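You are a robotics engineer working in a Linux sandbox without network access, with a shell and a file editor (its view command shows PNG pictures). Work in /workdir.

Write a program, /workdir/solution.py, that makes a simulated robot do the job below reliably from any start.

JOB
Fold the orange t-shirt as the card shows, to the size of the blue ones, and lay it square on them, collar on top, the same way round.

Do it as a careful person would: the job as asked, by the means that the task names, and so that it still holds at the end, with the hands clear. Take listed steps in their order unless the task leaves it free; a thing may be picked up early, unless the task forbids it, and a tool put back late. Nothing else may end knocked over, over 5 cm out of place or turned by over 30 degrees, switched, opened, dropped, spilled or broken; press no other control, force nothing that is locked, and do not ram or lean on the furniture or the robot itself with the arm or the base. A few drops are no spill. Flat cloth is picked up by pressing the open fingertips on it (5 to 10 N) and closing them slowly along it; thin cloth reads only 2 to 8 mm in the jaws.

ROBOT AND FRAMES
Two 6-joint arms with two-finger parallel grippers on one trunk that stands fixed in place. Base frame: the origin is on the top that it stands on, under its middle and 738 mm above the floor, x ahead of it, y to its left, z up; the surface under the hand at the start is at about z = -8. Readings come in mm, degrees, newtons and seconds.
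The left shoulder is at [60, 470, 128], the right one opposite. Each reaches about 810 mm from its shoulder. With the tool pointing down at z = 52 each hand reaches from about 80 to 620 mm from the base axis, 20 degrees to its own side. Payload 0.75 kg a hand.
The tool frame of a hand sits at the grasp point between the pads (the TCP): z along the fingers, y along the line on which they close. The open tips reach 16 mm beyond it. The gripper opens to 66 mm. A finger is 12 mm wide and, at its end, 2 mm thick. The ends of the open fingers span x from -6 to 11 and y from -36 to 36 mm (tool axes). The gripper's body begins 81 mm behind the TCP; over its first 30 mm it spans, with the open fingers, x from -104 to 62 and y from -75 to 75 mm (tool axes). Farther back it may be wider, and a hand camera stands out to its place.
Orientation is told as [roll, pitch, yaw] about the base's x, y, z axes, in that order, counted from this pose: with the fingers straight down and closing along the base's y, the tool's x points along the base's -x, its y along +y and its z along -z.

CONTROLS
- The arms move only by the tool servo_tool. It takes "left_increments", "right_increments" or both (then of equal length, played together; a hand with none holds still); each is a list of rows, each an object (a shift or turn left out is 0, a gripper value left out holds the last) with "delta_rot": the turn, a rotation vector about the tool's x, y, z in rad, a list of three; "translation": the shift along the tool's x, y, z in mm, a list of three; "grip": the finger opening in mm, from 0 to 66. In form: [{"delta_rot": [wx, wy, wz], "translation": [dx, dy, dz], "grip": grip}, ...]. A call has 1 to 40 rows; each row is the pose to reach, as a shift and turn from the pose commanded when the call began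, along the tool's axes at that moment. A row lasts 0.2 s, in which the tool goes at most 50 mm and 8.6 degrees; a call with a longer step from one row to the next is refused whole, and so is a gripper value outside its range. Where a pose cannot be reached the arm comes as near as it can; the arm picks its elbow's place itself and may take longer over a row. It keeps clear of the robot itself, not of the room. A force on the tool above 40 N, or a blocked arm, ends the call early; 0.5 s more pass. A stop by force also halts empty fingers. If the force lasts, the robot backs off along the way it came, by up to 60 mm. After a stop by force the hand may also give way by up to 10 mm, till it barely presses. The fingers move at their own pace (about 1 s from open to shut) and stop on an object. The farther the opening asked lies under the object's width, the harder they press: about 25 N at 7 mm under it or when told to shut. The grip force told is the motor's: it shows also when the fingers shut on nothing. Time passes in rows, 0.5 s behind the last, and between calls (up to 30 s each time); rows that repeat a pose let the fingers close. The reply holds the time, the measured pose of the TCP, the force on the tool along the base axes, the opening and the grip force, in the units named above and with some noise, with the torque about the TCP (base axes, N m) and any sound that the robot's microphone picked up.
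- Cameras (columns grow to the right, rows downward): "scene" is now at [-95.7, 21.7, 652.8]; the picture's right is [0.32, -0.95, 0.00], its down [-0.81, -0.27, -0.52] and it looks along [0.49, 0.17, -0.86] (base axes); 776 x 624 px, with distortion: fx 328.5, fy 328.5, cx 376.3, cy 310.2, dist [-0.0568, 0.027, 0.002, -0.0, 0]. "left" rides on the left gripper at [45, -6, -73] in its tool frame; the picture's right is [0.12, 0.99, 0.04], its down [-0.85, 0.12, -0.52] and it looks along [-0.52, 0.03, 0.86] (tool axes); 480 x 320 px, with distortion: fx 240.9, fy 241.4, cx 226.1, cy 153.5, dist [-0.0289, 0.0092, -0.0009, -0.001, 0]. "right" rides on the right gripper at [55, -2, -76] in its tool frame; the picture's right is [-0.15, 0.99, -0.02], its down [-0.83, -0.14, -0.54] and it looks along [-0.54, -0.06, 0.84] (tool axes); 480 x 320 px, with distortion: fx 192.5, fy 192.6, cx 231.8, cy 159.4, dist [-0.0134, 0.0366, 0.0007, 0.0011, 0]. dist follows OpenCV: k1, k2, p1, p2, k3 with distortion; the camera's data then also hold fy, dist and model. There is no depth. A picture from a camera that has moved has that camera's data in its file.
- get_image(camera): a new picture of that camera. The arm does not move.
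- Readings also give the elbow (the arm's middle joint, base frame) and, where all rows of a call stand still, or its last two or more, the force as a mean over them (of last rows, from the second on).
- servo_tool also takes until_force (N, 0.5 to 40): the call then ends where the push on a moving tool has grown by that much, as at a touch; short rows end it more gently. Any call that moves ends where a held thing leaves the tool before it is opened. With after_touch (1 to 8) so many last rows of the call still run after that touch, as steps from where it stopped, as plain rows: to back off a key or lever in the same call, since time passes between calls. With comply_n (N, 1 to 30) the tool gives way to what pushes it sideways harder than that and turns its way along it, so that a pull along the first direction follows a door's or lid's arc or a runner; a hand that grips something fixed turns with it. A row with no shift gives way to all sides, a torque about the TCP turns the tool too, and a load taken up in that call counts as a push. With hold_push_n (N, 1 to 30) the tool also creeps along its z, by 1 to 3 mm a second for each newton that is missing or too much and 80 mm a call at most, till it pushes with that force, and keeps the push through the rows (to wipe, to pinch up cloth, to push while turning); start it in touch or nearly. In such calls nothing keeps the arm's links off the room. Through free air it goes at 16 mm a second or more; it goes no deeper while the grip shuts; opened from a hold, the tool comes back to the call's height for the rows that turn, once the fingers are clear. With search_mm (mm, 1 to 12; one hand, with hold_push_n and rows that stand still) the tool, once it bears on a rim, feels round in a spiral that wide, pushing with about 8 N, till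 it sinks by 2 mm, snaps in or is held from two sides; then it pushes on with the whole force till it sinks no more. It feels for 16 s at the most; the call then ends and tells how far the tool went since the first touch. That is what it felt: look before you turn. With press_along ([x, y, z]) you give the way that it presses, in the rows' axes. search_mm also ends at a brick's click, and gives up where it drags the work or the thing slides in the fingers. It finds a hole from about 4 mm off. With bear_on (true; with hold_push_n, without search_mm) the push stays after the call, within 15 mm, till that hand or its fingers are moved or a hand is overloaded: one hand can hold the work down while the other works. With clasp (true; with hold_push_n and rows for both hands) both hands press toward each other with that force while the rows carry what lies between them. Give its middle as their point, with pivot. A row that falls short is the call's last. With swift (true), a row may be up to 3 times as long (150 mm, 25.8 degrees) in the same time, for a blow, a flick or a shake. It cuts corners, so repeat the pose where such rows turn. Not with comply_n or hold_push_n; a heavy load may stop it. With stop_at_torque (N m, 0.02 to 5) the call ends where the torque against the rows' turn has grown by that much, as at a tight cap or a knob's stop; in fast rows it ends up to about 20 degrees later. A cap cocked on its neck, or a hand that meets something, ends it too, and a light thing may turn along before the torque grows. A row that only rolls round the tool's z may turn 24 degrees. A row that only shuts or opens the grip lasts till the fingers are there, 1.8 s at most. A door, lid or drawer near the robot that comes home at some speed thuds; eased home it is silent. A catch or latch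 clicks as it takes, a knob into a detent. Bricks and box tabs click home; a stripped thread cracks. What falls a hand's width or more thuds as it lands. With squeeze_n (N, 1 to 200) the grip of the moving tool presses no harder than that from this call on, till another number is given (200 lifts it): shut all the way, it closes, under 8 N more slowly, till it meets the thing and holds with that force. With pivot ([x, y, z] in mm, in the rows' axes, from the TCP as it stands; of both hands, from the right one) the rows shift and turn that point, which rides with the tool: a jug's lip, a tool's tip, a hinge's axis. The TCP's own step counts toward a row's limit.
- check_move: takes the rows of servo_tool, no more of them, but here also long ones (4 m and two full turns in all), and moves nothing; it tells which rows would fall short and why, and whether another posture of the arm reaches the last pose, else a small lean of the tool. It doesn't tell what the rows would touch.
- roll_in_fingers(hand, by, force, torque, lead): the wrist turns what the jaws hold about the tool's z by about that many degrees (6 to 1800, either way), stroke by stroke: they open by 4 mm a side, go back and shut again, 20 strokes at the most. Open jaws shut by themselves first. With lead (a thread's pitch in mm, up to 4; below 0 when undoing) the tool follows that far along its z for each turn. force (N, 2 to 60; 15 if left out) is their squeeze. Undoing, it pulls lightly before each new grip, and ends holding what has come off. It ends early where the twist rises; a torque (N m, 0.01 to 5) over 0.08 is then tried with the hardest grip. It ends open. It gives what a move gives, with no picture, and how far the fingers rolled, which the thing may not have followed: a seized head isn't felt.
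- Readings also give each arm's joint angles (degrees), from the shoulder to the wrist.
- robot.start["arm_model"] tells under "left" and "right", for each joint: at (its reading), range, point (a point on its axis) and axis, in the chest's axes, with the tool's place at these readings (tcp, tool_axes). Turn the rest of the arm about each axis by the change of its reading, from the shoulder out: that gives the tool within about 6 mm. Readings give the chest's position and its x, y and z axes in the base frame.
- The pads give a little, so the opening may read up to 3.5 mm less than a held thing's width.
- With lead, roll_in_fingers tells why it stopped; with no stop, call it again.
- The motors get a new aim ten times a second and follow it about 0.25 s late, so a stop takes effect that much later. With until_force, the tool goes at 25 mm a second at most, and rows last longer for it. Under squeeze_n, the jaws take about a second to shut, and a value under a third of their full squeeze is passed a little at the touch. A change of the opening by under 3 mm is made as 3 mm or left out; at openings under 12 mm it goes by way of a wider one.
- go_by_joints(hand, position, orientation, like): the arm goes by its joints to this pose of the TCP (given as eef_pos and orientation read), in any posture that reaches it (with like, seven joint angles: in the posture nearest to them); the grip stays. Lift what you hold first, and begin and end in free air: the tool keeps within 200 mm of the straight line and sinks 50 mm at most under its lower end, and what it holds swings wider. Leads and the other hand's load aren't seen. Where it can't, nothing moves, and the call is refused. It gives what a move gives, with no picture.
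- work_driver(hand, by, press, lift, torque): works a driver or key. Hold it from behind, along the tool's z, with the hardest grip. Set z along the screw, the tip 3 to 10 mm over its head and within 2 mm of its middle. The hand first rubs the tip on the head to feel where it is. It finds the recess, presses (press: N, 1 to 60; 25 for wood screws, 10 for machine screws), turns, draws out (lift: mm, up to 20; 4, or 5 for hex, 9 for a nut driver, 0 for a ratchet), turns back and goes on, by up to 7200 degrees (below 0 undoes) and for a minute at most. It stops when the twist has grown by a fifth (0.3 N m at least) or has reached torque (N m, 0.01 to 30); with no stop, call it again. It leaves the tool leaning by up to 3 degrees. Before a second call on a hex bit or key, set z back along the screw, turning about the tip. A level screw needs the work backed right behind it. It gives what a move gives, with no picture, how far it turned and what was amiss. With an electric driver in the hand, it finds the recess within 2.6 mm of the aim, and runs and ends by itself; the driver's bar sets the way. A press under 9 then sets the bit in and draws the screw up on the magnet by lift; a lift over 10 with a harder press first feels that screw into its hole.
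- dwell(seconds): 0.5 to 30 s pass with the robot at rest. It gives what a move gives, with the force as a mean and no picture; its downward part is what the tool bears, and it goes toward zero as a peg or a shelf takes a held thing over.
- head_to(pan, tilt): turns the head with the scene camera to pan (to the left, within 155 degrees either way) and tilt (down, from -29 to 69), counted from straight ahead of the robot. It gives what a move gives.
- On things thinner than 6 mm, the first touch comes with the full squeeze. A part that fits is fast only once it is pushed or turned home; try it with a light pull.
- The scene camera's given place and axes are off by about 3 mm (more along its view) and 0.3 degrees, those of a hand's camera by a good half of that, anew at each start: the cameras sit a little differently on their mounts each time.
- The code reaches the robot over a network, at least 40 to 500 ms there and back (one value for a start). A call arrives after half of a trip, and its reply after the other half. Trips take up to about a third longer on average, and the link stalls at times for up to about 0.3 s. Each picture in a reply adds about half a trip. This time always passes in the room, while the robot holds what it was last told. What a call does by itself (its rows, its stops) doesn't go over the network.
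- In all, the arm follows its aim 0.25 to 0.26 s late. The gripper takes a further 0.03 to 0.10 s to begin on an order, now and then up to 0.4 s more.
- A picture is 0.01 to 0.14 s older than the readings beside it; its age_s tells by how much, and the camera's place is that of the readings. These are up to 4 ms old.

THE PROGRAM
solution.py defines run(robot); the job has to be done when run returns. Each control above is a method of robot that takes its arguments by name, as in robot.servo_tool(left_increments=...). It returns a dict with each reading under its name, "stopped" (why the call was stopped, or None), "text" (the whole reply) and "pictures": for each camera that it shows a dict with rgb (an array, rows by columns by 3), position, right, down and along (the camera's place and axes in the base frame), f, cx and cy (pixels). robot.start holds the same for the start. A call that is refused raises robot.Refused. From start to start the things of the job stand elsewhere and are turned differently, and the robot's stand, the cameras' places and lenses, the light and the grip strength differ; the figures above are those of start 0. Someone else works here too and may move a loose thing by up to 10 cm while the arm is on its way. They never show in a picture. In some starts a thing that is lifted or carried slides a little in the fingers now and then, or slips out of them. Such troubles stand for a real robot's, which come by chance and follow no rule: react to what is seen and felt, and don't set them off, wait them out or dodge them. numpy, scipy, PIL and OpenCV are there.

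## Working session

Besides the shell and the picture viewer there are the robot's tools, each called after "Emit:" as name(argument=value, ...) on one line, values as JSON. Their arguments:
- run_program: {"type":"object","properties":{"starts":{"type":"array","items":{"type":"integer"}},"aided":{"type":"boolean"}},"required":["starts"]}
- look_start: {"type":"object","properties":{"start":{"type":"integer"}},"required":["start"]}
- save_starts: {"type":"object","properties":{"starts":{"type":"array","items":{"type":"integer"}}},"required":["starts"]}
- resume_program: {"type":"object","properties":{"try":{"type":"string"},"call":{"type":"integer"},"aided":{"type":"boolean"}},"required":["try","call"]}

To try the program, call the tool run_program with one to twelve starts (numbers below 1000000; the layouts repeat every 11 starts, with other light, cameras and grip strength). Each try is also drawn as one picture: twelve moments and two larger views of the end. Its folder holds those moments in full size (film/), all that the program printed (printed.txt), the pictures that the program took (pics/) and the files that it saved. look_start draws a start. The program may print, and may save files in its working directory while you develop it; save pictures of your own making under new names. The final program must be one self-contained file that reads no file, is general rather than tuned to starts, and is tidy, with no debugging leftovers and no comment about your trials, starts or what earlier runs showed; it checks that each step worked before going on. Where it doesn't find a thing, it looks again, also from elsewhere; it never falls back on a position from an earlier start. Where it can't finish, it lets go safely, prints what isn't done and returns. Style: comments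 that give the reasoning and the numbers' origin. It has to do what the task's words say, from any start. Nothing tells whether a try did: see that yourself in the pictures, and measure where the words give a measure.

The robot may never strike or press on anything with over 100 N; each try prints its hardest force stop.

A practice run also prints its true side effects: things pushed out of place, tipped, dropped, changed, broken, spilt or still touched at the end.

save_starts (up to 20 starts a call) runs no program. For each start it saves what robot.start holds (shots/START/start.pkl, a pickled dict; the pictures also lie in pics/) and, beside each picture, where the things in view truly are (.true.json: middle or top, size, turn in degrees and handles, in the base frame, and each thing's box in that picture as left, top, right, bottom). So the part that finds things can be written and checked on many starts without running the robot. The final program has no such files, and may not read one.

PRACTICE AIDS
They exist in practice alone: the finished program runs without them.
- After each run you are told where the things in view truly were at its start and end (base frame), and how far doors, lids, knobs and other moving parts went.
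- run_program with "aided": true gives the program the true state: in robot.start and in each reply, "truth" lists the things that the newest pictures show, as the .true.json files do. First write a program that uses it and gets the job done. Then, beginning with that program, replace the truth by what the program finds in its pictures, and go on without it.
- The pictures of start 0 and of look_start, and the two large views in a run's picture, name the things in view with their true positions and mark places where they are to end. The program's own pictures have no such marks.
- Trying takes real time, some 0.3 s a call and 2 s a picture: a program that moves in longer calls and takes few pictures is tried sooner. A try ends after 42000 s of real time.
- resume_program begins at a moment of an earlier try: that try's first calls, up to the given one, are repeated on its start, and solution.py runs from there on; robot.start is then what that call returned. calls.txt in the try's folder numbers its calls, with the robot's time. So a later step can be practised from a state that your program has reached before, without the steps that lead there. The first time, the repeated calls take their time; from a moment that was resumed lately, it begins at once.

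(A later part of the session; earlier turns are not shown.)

View /workdir/pics/a.png

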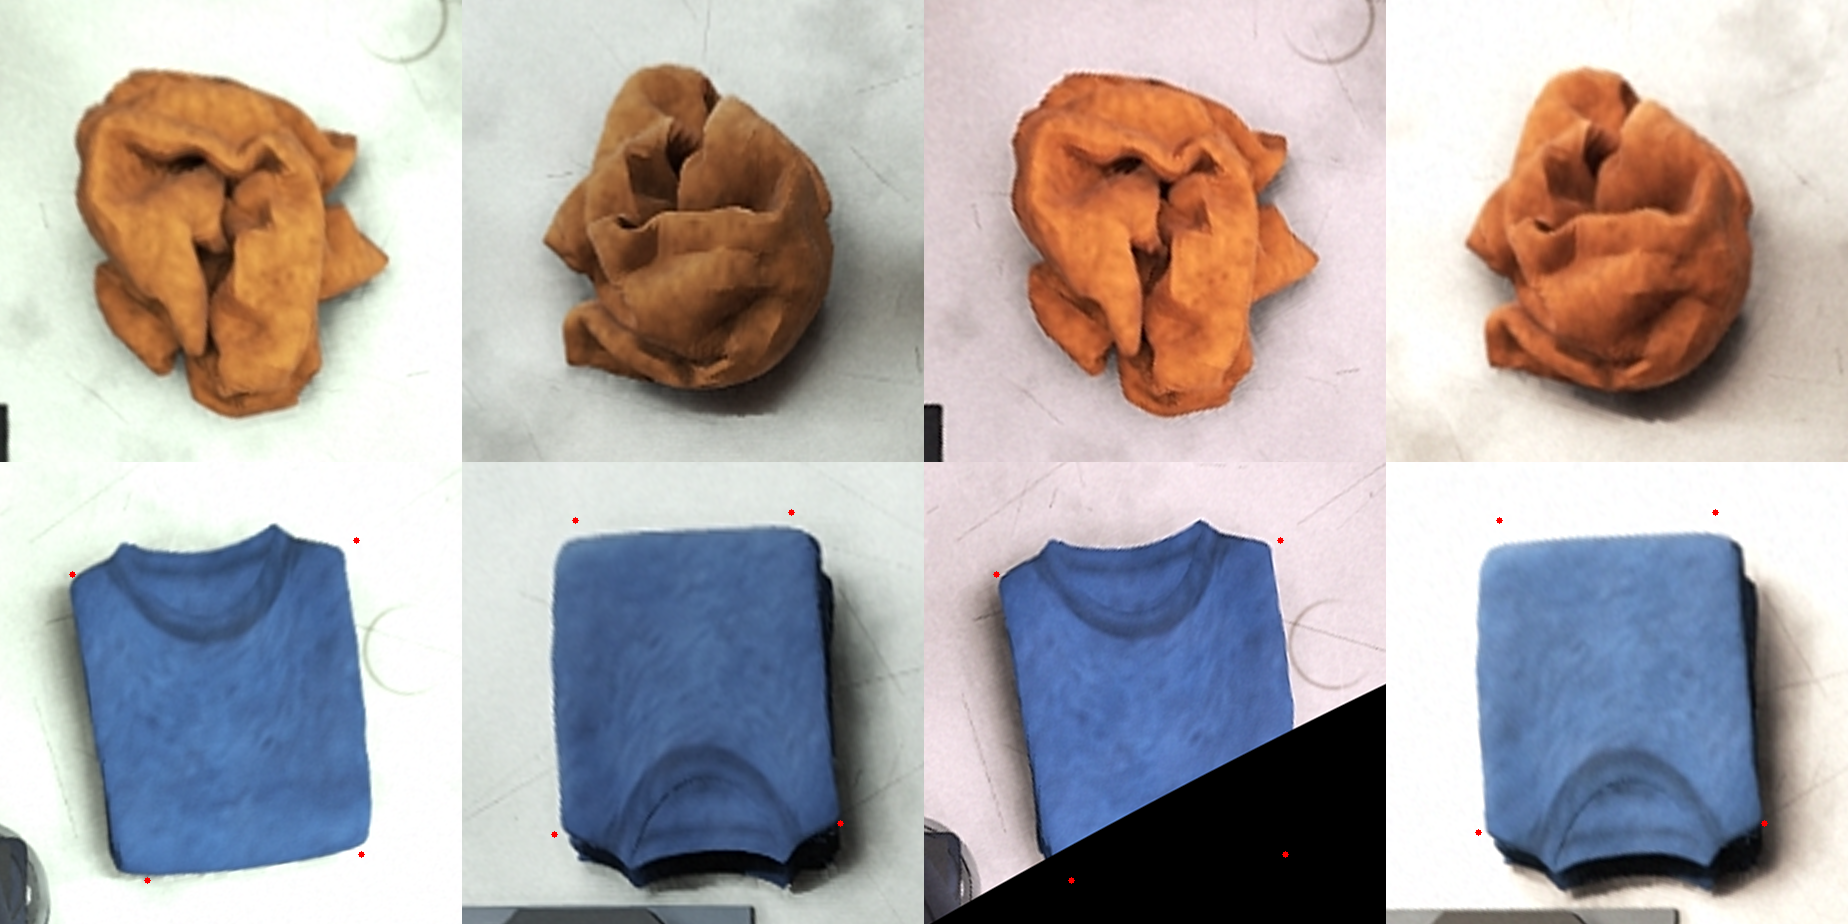

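```bash
cd /workdir; cat > dev/lib0.py <<'E'
import time, pickle
import numpy as np, cv2
from scipy.spatial.transform import Rotation as Rot, Slerp
DOWN=np.diag([-1.,1.,-1.])
def rpy(r=0,p=0,y=0): return Rot.from_euler('xyz',[r,p,y],degrees=True).as_matrix()@DOWN
def to_rpy(R): return Rot.from_matrix(R@DOWN).as_euler('xyz',degrees=True)
class Bot:
    def __init__(s,robot):
        s.r=robot; s.last=robot.start; s.t0=time.time()
        s.cmd={h:(s.pos(h),s.rot(h)) for h in('left','right')}
    def pos(s,h): return np.array(s.last[h+'_eef_pos'],float)
    def rot(s,h): return rpy(*s.last[h+'_orientation'])
    def note(s,tag):
        l=s.last
        print(f"[{tag}] t={l['time_s']} real={time.time()-s.t0:.0f} stop={l['stopped']}")
        for h in('left','right'):
            print('   ',h,'cmd',np.round(s.cmd[h][0],1),'pos',l[h+'_eef_pos'],l[h+'_orientation'],'F',l[h+'_ft_force'],'open',l[h+'_opening'],l[h+'_grip_force'])
        s.truth(l)
    def truth(s,l):
        t=l.get('truth')
        if t:
            for th in (t['things'] if isinstance(t,dict) else t):
                if 'orange' in th['name']: print('    T',{k:v for k,v in th.items() if k not in('name','box')})
    def joints(s,h,p,R):
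        s.last=s.r.go_by_joints(hand=h,position=[float(v) for v in p],orientation=[float(v) for v in to_rpy(R)])
        s.cmd[h]=(np.array(p,float),R)
    def pic(s,c):
        o=s.r.get_image(camera=c); s.truth(o); return o['pictures'][c]
    def play(s,tracks,**kw):
        n=len(next(iter(tracks.values())))
        for a in range(0,n,40):
            args={}
            for h,tr in tracks.items():
                p0,R0=s.cmd[h]; rows=[]
                for p,R,g in tr[a:a+40]:
                    row={'translation':(R0.T@(p-p0)).tolist(),'delta_rot':Rot.from_matrix(R0.T@R).as_rotvec().tolist()}
                    if g is not None: row['grip']=float(g)
                    rows.append(row)
                args[h+'_increments']=rows
            s.last=s.r.servo_tool(**args,**kw)
            for h,tr in tracks.items():
                s.cmd[h]=tr[a:a+40][-1][:2]
            if s.last['stopped']:
                print('STOP',s.last['stopped'])
                for h in tracks: s.cmd[h]=(s.pos(h),s.cmd[h][1])
                return
    def line(s,h,p=None,R=None,g=None,n=1,frm=None):
        p0,R0=frm or s.cmd[h]; p=p0 if p is None else np.array(p,float); R=R0 if R is None else R
        w=Rot.from_matrix(R0.T@R).as_rotvec()
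        return [(p0+(p-p0)*k/n,R0@Rot.from_rotvec(w*k/n).as_matrix(),g) for k in range(1,n+1)]
    def move(s,step=40,hold=0,kw={},**goals):
        n=1
        for h,(p,R,g) in goals.items():
            p0,R0=s.cmd[h]
            if p is not None: n=max(n,int(np.ceil(np.linalg.norm(np.array(p)-p0)/step)))
            if R is not None: n=max(n,int(np.ceil(np.degrees(Rot.from_matrix(R0.T@R).magnitude())/8)))
        tr={h:s.line(h,*v,n=n) for h,v in goals.items()}
        s.play({h:t+[t[-1]]*hold for h,t in tr.items()},**kw)
E
cat dev/lib0.py > solution.py; cat >> solution.py <<'E'
def run(robot):
    b=Bot(robot); b.note('start')
    print(robot.start.get('truth'))
    o=robot.head_to(pan=0,tilt=50); print(o['text'], list(o['pictures']))
    b.joints('left',[330,300,250],rpy()); b.note('j')
    print(b.last['text'])
    b.joints('right',[270,0,170],rpy()); b.note('j')
    print(robot.check_move(right_increments=[{'translation':[0,0,-600]}])['text'])
    b.pic('right')
    b.move(right=([270,0,50],None,None),step=25); b.note('down')
    print(b.last['text'],list(b.last['pictures']))
    b.move(right=(None,None,0)); b.note('shut')
    b.move(right=([330,0,250],None,None)); b.note('up')
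    b.pic('scene')
    b.move(right=([380,0,480],rpy(60,0,0),None)); b.note('up')
    o=robot.head_to(pan=0,tilt=40)
    b.pic('scene');b.note('end')
E
```

```text
(no output)
```

Emit:
run_program(starts=[6], aided=true)

```text
start 6: the program ran to its end; ended at 14 s after 12 calls; force stops 0; side effects: cp tee is still touched; picture: runs/003_start6/film.png
truly, at the start (base frame, mm): orange t-shirt middle [270.0, 3.0, 24.0], its own corners (two of the hem, then the upper outer ends) [[277.0, 54.0, -3.0], [289.0, -11.0, -4.0], [312.0, -75.0, -3.0], [217.0, 57.0, -3.0]], the middle of its top edge [270.0, -54.0, 17.0], 20% lying open; folded blue t-shirt middle [293.0, 385.0, 25.0]; folded blue t-shirt middle [287.0, 390.0, 5.0]
truly, at the end (base frame, mm): orange t-shirt middle [375.0, 34.0, 325.0], its own corners (two of the hem, then the upper outer ends) [[395.0, 57.0, 207.0], [373.0, 36.0, 252.0], [392.0, 12.0, 306.0], [293.0, 55.0, 153.0]], the middle of its top edge [393.0, 0.0, 341.0], 14% lying open; folded blue t-shirt middle [293.0, 385.0, 25.0]; folded blue t-shirt middle [287.0, 390.0, 5.0]
, 16.0, -3.0], [280.0, 105.0, -2.0], [173.0, -15.0, 30.0]], 'top_z': 68.0, 'own_corners': [[277.0, 54.0, -3.0], [289.0, -11.0, -4.0], [308.0, -73.0, -3.0], [217.0, 57.0, -3.0]], 'lies_open': 0.2, 'neck': [269.0, -51.0, 16.0]}
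[up] t=10.0 real=53 stop=None
    left cmd [330. 300. 250.] pos [330.4, 298.2, 243.6] [0.6, 1.1, -0.1] F [8.0, -4.3, 3.0] open 66.0 0.1
    right cmd [330.   0. 250.] pos [315.0, 0.0, 202.4] [-1.4, 0.6, 0.2] F [-5.6, -8.4, -1.9] open 6.3 21.2
    T {'centre': [310.0, 1.0, 110.0], 'corners': [[227.0, -28.0, 0.0], [426.0, -18.0, 75.0], [392.0, 38.0, 38.0], [195.0, 56.0, -2.0]], 'top_z': 223.0, 'own_corners': [[319.0, 26.0, -3.0], [318.0, -16.0, 28.0], [344.0, -34.0, 87.0], [225.0, 37.0, -3.0]], 'lies_open': 0.16, 'neck': [331.0, -40.0, 133.0]}
    T {'centre': [312.0, 2.0, 110.0], 'corners': [[217.0, -16.0, 3.0], [430.0, -14.0, 79.0], [364.0, 69.0, 19.0], [195.0, 56.0, -1.0]], 'top_z': 225.0, 'own_corners': [[324.0, 24.0, -3.0], [318.0, -12.0, 30.0], [345.0, -31.0, 87.0], [225.0, 37.0, -3.0]], 'lies_open': 0.15, 'neck': [332.0, -38.0, 134.0]}
[up] t=12.5 real=84 stop=None
    left cmd [330. 300. 250.] pos [330.5, 298.2, 243.6] [0.6, 1.1, -0.1] F [7.2, -4.7, 3.6] open 66.0 0.1
    right cmd [380.   0. 480.] pos [374.7, 5.5, 420.9] [57.9, 1.6, 0.0] F [16.7, 16.6, 13.1] open 6.2 19.6
    T {'centre': [376.0, 34.0, 324.0], 'corners': [[320.0, -2.0, 251.0], [475.0, -15.0, 292.0], [449.0, 103.0, 254.0], [283.0, 73.0, 156.0]], 'top_z': 431.0, 'own_corners': [[397.0, 60.0, 206.0], [375.0, 39.0, 250.0], [393.0, 12.0, 305.0], [294.0, 57.0, 152.0]], 'lies_open': 0.14, 'neck': [394.0, 1.0, 340.0]}
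    T {'centre': [375.0, 34.0, 325.0], 'corners': [[319.0, -3.0, 252.0], [473.0, -17.0, 293.0], [447.0, 101.0, 255.0], [282.0, 72.0, 157.0]], 'top_z': 432.0, 'own_corners': [[396.0, 58.0, 207.0], [374.0, 37.0, 251.0], [393.0, 12.0, 306.0], [293.0, 56.0, 152.0]], 'lies_open': 0.14, 'neck': [394.0, 0.0, 341.0]}
[end] t=12.5 real=105 stop=None
    left cmd [330. 300. 250.] pos [330.5, 298.2, 243.6] [0.6, 1.1, -0.1] F [7.2, -4.7, 3.6] open 66.0 0.1
    right cmd [380.   0. 480.] pos [374.7, 5.5, 420.9] [57.9, 1.6, 0.0] F [16.7, 16.6, 13.1] open 6.2 19.6
    T {'centre': [376.0, 34.0, 324.0], 'corners': [[320.0, -2.0, 251.0], [475.0, -15.0, 292.0], [449.0, 103.0, 254.0], [283.0, 73.0, 156.0]], 'top_z': 431.0, 'own_corners': [[397.0, 60.0, 206.0], [375.0, 39.0, 250.0], [393.0, 12.0, 305.0], [294.0, 57.0, 152.0]], 'lies_open': 0.14, 'neck': [394.0, 1.0, 340.0]}
```

```bash
cd /workdir; ls -R runs/003_start6; cat runs/003_start6/calls.txt | cut -c1-200; grep -v "^    T" runs/003_start6/printed.txt | cut -c1-300
```

```text
runs/003_start6:
calls.txt
film
film.png
pics
printed.txt
solution.py

runs/003_start6/film:
00_0s.png
01_0s.png
02_6s.png
03_6s.png
04_6s.png
05_10s.png
06_10s.png
07_14s.png
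08_14s.png
09_14s.png
10_14s.png
11_14s.png

runs/003_start6/pics:
000_left.json
000_left.png
000_right.json
000_right.png
000_scene.json
000_scene.png
005_right.json
005_right.png
010_scene.json
010_scene.png
013_scene.json
013_scene.png
1 1.2 s head_to
2 3.0 s go_by_joints
3 4.3 s go_by_joints
4 4.4 s check_move
5 4.5 s get_image
6 6.2 s servo_tool
7 8.3 s servo_tool
8 10.0 s servo_tool
9 10.1 s get_image
10 12.5 s servo_tool
11 13.8 s head_to
12 13.9 s get_image
[start] t=0.0 real=0 stop=None
    left cmd [343.8  76.3 226.7] pos [343.8, 76.3, 226.7] [0.8, 0.6, -0.3] F [-1.1, 1.3, -0.1] open 66.0 0.1
    right cmd [ 318.1 -151.7  227.6] pos [318.1, -151.7, 227.6] [-0.7, 0.5, 0.4] F [-0.5, 0.1, -0.8] open 66.0 0.2
[{'name': 'orange t-shirt', 'centre': [270.0, 3.0, 24.0], 'corners': [[300.0, -90.0, 2.0], [376.0, 27.0, -3.0], [280.0, 105.0, -2.0], [173.0, -15.0, 31.0]], 'top_z': 87.0, 'own_corners': [[277.0, 54.0, -3.0], [289.0, -11.0, -4.0], [312.0, -75.0, -3.0], [217.0, 57.0, -3.0]], 'lies_open': 0.2, 'neck':
time_s: 1.2
left_eef_pos: [343.6, 76.1, 226.8]
left_orientation: [0.8, 0.6, -0.4]
left_ft_force: [-7.4, 8.8, -5.9]
left_wrist_torque: [-0.18, -0.23, 0.0]
left_opening: 66.0
left_grip_force: 0.0
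left_joint angles: [54.2, 28.6, 0.0, 49.2, 0.1, 103.3, 53.8]
left_elbow: [173.9, 311.1, 363.0]
right_eef_pos: [317.8, -151.6, 227.6]
right_orientation: [-0.7, 0.5, 0.4]
right_ft_force: [1.3, 1.6, 1.8]
right_wrist_torque: [-0.13, -0.02, -0.04]
right_opening: 66.0
right_grip_force: 0.1
right_joint angles: [51.0, 10.5, 0.0, 76.6, 0.0, 93.8, 50.6]
right_elbow: [131.1, -382.0, 412.2]
chest position: [0.0, 0.0, 127.9]
chest axes: [[1.0, 0.0, 0.0], [0.0, 1.0, 0.0], [0.0, 0.0, 1.0]]
head pan, tilt: [0.1, 50.0] []
[j] t=3.0 real=2 stop=None
    left cmd [330. 300. 250.] pos [330.5, 298.2, 243.6] [0.6, 1.1, -0.1] F [7.4, -6.3, 5.2] open 66.0 0.0
    right cmd [ 318.1 -151.7  227.6] pos [317.8, -151.6, 227.6] [-0.7, 0.5, 0.4] F [0.3, 1.2, 1.5] open 66.0 0.0
time_s: 3.0
left_eef_pos: [330.5, 298.2, 243.6]
left_orientation: [0.6, 1.1, -0.1]
left_ft_force: [7.4, -6.3, 5.2]
left_wrist_torque: [0.11, 0.27, 0.0]
left_opening: 66.0
left_grip_force: 0.0
left_joint angles: [32.3, -6.6, 0.0, 94.6, 0.1, 93.3, 32.2]
left_elbow: [80.9, 456.9, 432.9]
right_eef_pos: [317.8, -151.6, 227.6]
right_orientation: [-0.7, 0.5, 0.4]
right_ft_force: [0.3, 1.2, 1.5]
right_wrist_torque: [-0.1, -0.03, -0.03]
right_opening: 66.0
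right_grip_force: 0.0
right_joint angles: [51.0, 10.5, 0.0, 76.6, 0.0, 93.8, 50.6]
right_elbow: [131.1, -382.0, 412.2]
chest position: [0.0, 0.0, 127.9]
chest axes: [[1.0, 0.0, 0.0], [0.0, 1.0, 0.0], [0.0, 0.0, 1.0]]
head pan, tilt: [0.1, 50.0]
[j] t=4.3 real=3 stop=None
    left cmd [330. 300. 250.] pos [330.4, 298.3, 243.6] [0.6, 1.1, -0.1] F [6.1, -4.7, 4.0] open 66.0 0.0
    right cmd [270.   0. 170.] pos [267.5, -1.0, 161.8] [-1.1, 0.4, 0.3] F [-8.4, -17.5, -6.2] open 66.0 0.0
right hand would fall short: row 1 (row 1: joint 5 at its end (1 is at the shoulder); short by 522.0 mm and 0.0 degrees; no clear posture reaches the last pose from here)
[down] t=6.2 real=9 stop=None
    left cmd [330. 300. 250.] pos [330.5, 298.2, 243.6] [0.6, 1.1, -0.1] F [7.0, -4.3, 4.4] open 66.0 0.1
    right cmd [270.   0.  50.] pos [268.5, 0.5, 46.9] [-0.7, 0.2, 0.1] F [2.3, 3.2, 4.4] open 66.0 0.0
time_s: 6.2
left_eef_pos: [330.5, 298.2, 243.6]
left_orientation: [0.6, 1.1, -0.1]
left_ft_force: [7.0, -4.3, 4.4]
left_wrist_torque: [0.01, 0.23, 0.01]
left_opening: 66.0
left_grip_force: 0.1
left_joint angles: [32.3, -6.6, 0.0, 94.6, 0.1, 93.3, 32.2]
left_elbow: [80.9, 456.9, 432.9]
right_eef_pos: [268.5, 0.5, 46.9]
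right_orientation: [-0.7, 0.2, 0.1]
right_ft_force: [2.3, 3.2, 4.4]
right_wrist_torque: [-0.29, 0.18, 0.0]
right_opening: 66.0
right_grip_force: 0.0
right_joint angles: [66.1, 37.2, 0.0, 69.1, 0.0, 74.4, 66.0]
right_elbow: [153.0, -261.1, 331.0]
right joints allow a turn about the tool's z of: [110.0, -240.0]
chest position: [0.0, 0.0, 127.9]
chest axes: [[1.0, 0.0, 0.0], [0.0, 1.0, 0.0], [0.0, 0.0, 1.0]]
head pan, tilt: [0.1, 50.0] []
[shut] t=8.3 real=34 stop=None
    left cmd [330. 300. 250.] pos [330.4, 298.2, 243.6] [0.6, 1.1, -0.1] F [7.4, -4.0, 3.6] open 66.0 0.0
    right cmd [270.   0.  50.] pos [268.5, -0.6, 43.6] [-0.8, 0.2, 0.1] F [-2.7, -7.4, 1.6] open 6.4 21.3
[up] t=10.0 real=53 stop=None
    left cmd [330. 300. 250.] pos [330.4, 298.2, 243.6] [0.6, 1.1, -0.1] F [8.0, -4.3, 3.0] open 66.0 0.1
    right cmd [330.   0. 250.] pos [315.0, 0.0, 202.4] [-1.4, 0.6, 0.2] F [-5.6, -8.4, -1.9] open 6.3 21.2
[up] t=12.5 real=84 stop=None
    left cmd [330. 300. 250.] pos [330.5, 298.2, 243.6] [0.6, 1.1, -0.1] F [7.2, -4.7, 3.6] open 66.0 0.1
    right cmd [380.   0. 480.] pos [374.7, 5.5, 420.9] [57.9, 1.6, 0.0] F [16.7, 16.6, 13.1] open 6.2 19.6
[end] t=12.5 real=105 stop=None
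    left cmd [330. 300. 250.] pos [330.5, 298.2, 243.6] [0.6, 1.1, -0.1] F [7.2, -4.7, 3.6] open 66.0 0.1
    right cmd [380.   0. 480.] pos [374.7, 5.5, 420.9] [57.9, 1.6, 0.0] F [16.7, 16.6, 13.1] open 6.2 19.6
```

View /workdir/runs/003_start6/film.png

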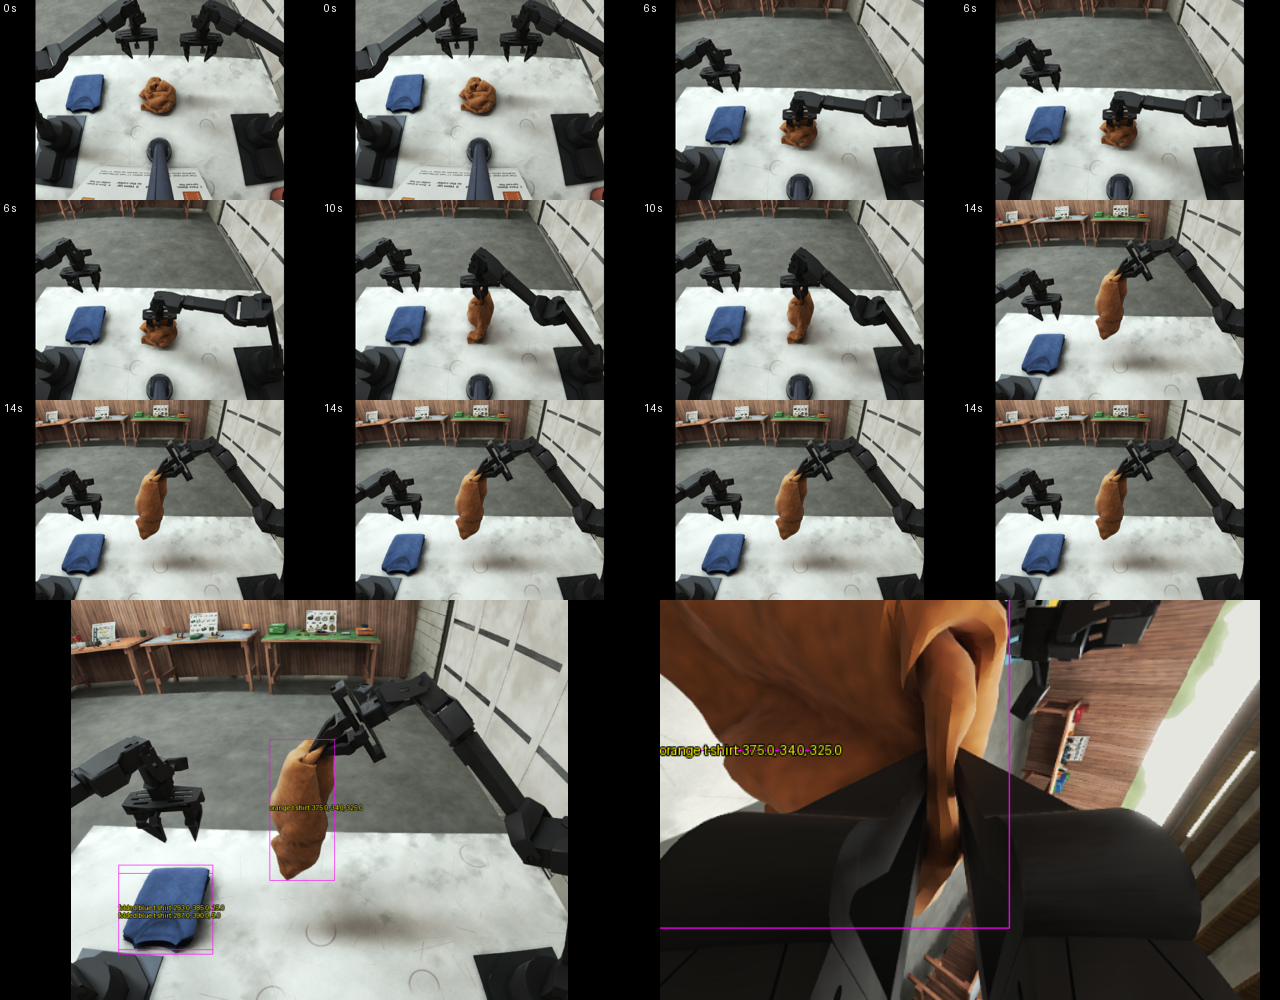

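```bash
cd /workdir; which gcc g++ cc clang rustc go tcc as ld; pip list 2>/dev/null; lscpu | head -20; python3 --version
cat dev/lib0.py > solution.py; cat >> solution.py <<'E'
def run(robot):
    import os
    print('wall',time.time(),os.cpu_count())
    b=Bot(robot)
    o=[t for t in robot.start['truth'] if 'orange' in t['name']][0]
    c=np.array(o['centre'])
    h,oth=('left','right') if c[1]>0 else ('right','left'); s=1 if h=='left' else -1
    b.joints(oth,[330,-400*s,300],rpy())
    b.joints(h,[330,400*s,300],rpy())
    for pan,tilt in[(0,58),(0,35)]:
        robot.head_to(pan=pan,tilt=tilt); b.pic('scene')
    b.joints(h,[c[0],c[1],170],rpy())
    b.move(**{h:([c[0],c[1],60],None,None)},step=25); b.note('down')
    b.move(**{h:(None,None,0)}); b.note('shut')
    b.move(**{h:([300,40*s,420],rpy(-60*s,0,0),None)}); b.note('up')
    b.pic('scene')
    print('wall',time.time())
E
```

```text
Python 3.13.15
which: no gcc in (/usr/local/sbin:/usr/local/bin:/usr/sbin:/usr/bin:/sbin:/bin)
which: no g++ in (/usr/local/sbin:/usr/local/bin:/usr/sbin:/usr/bin:/sbin:/bin)
which: no cc in (/usr/local/sbin:/usr/local/bin:/usr/sbin:/usr/bin:/sbin:/bin)
which: no clang in (/usr/local/sbin:/usr/local/bin:/usr/sbin:/usr/bin:/sbin:/bin)
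which: no rustc in (/usr/local/sbin:/usr/local/bin:/usr/sbin:/usr/bin:/sbin:/bin)
which: no go in (/usr/local/sbin:/usr/local/bin:/usr/sbin:/usr/bin:/sbin:/bin)
which: no tcc in (/usr/local/sbin:/usr/local/bin:/usr/sbin:/usr/bin:/sbin:/bin)
which: no as in (/usr/local/sbin:/usr/local/bin:/usr/sbin:/usr/bin:/sbin:/bin)
which: no ld in (/usr/local/sbin:/usr/local/bin:/usr/sbin:/usr/bin:/sbin:/bin)
bash: lscpu: command not found
```

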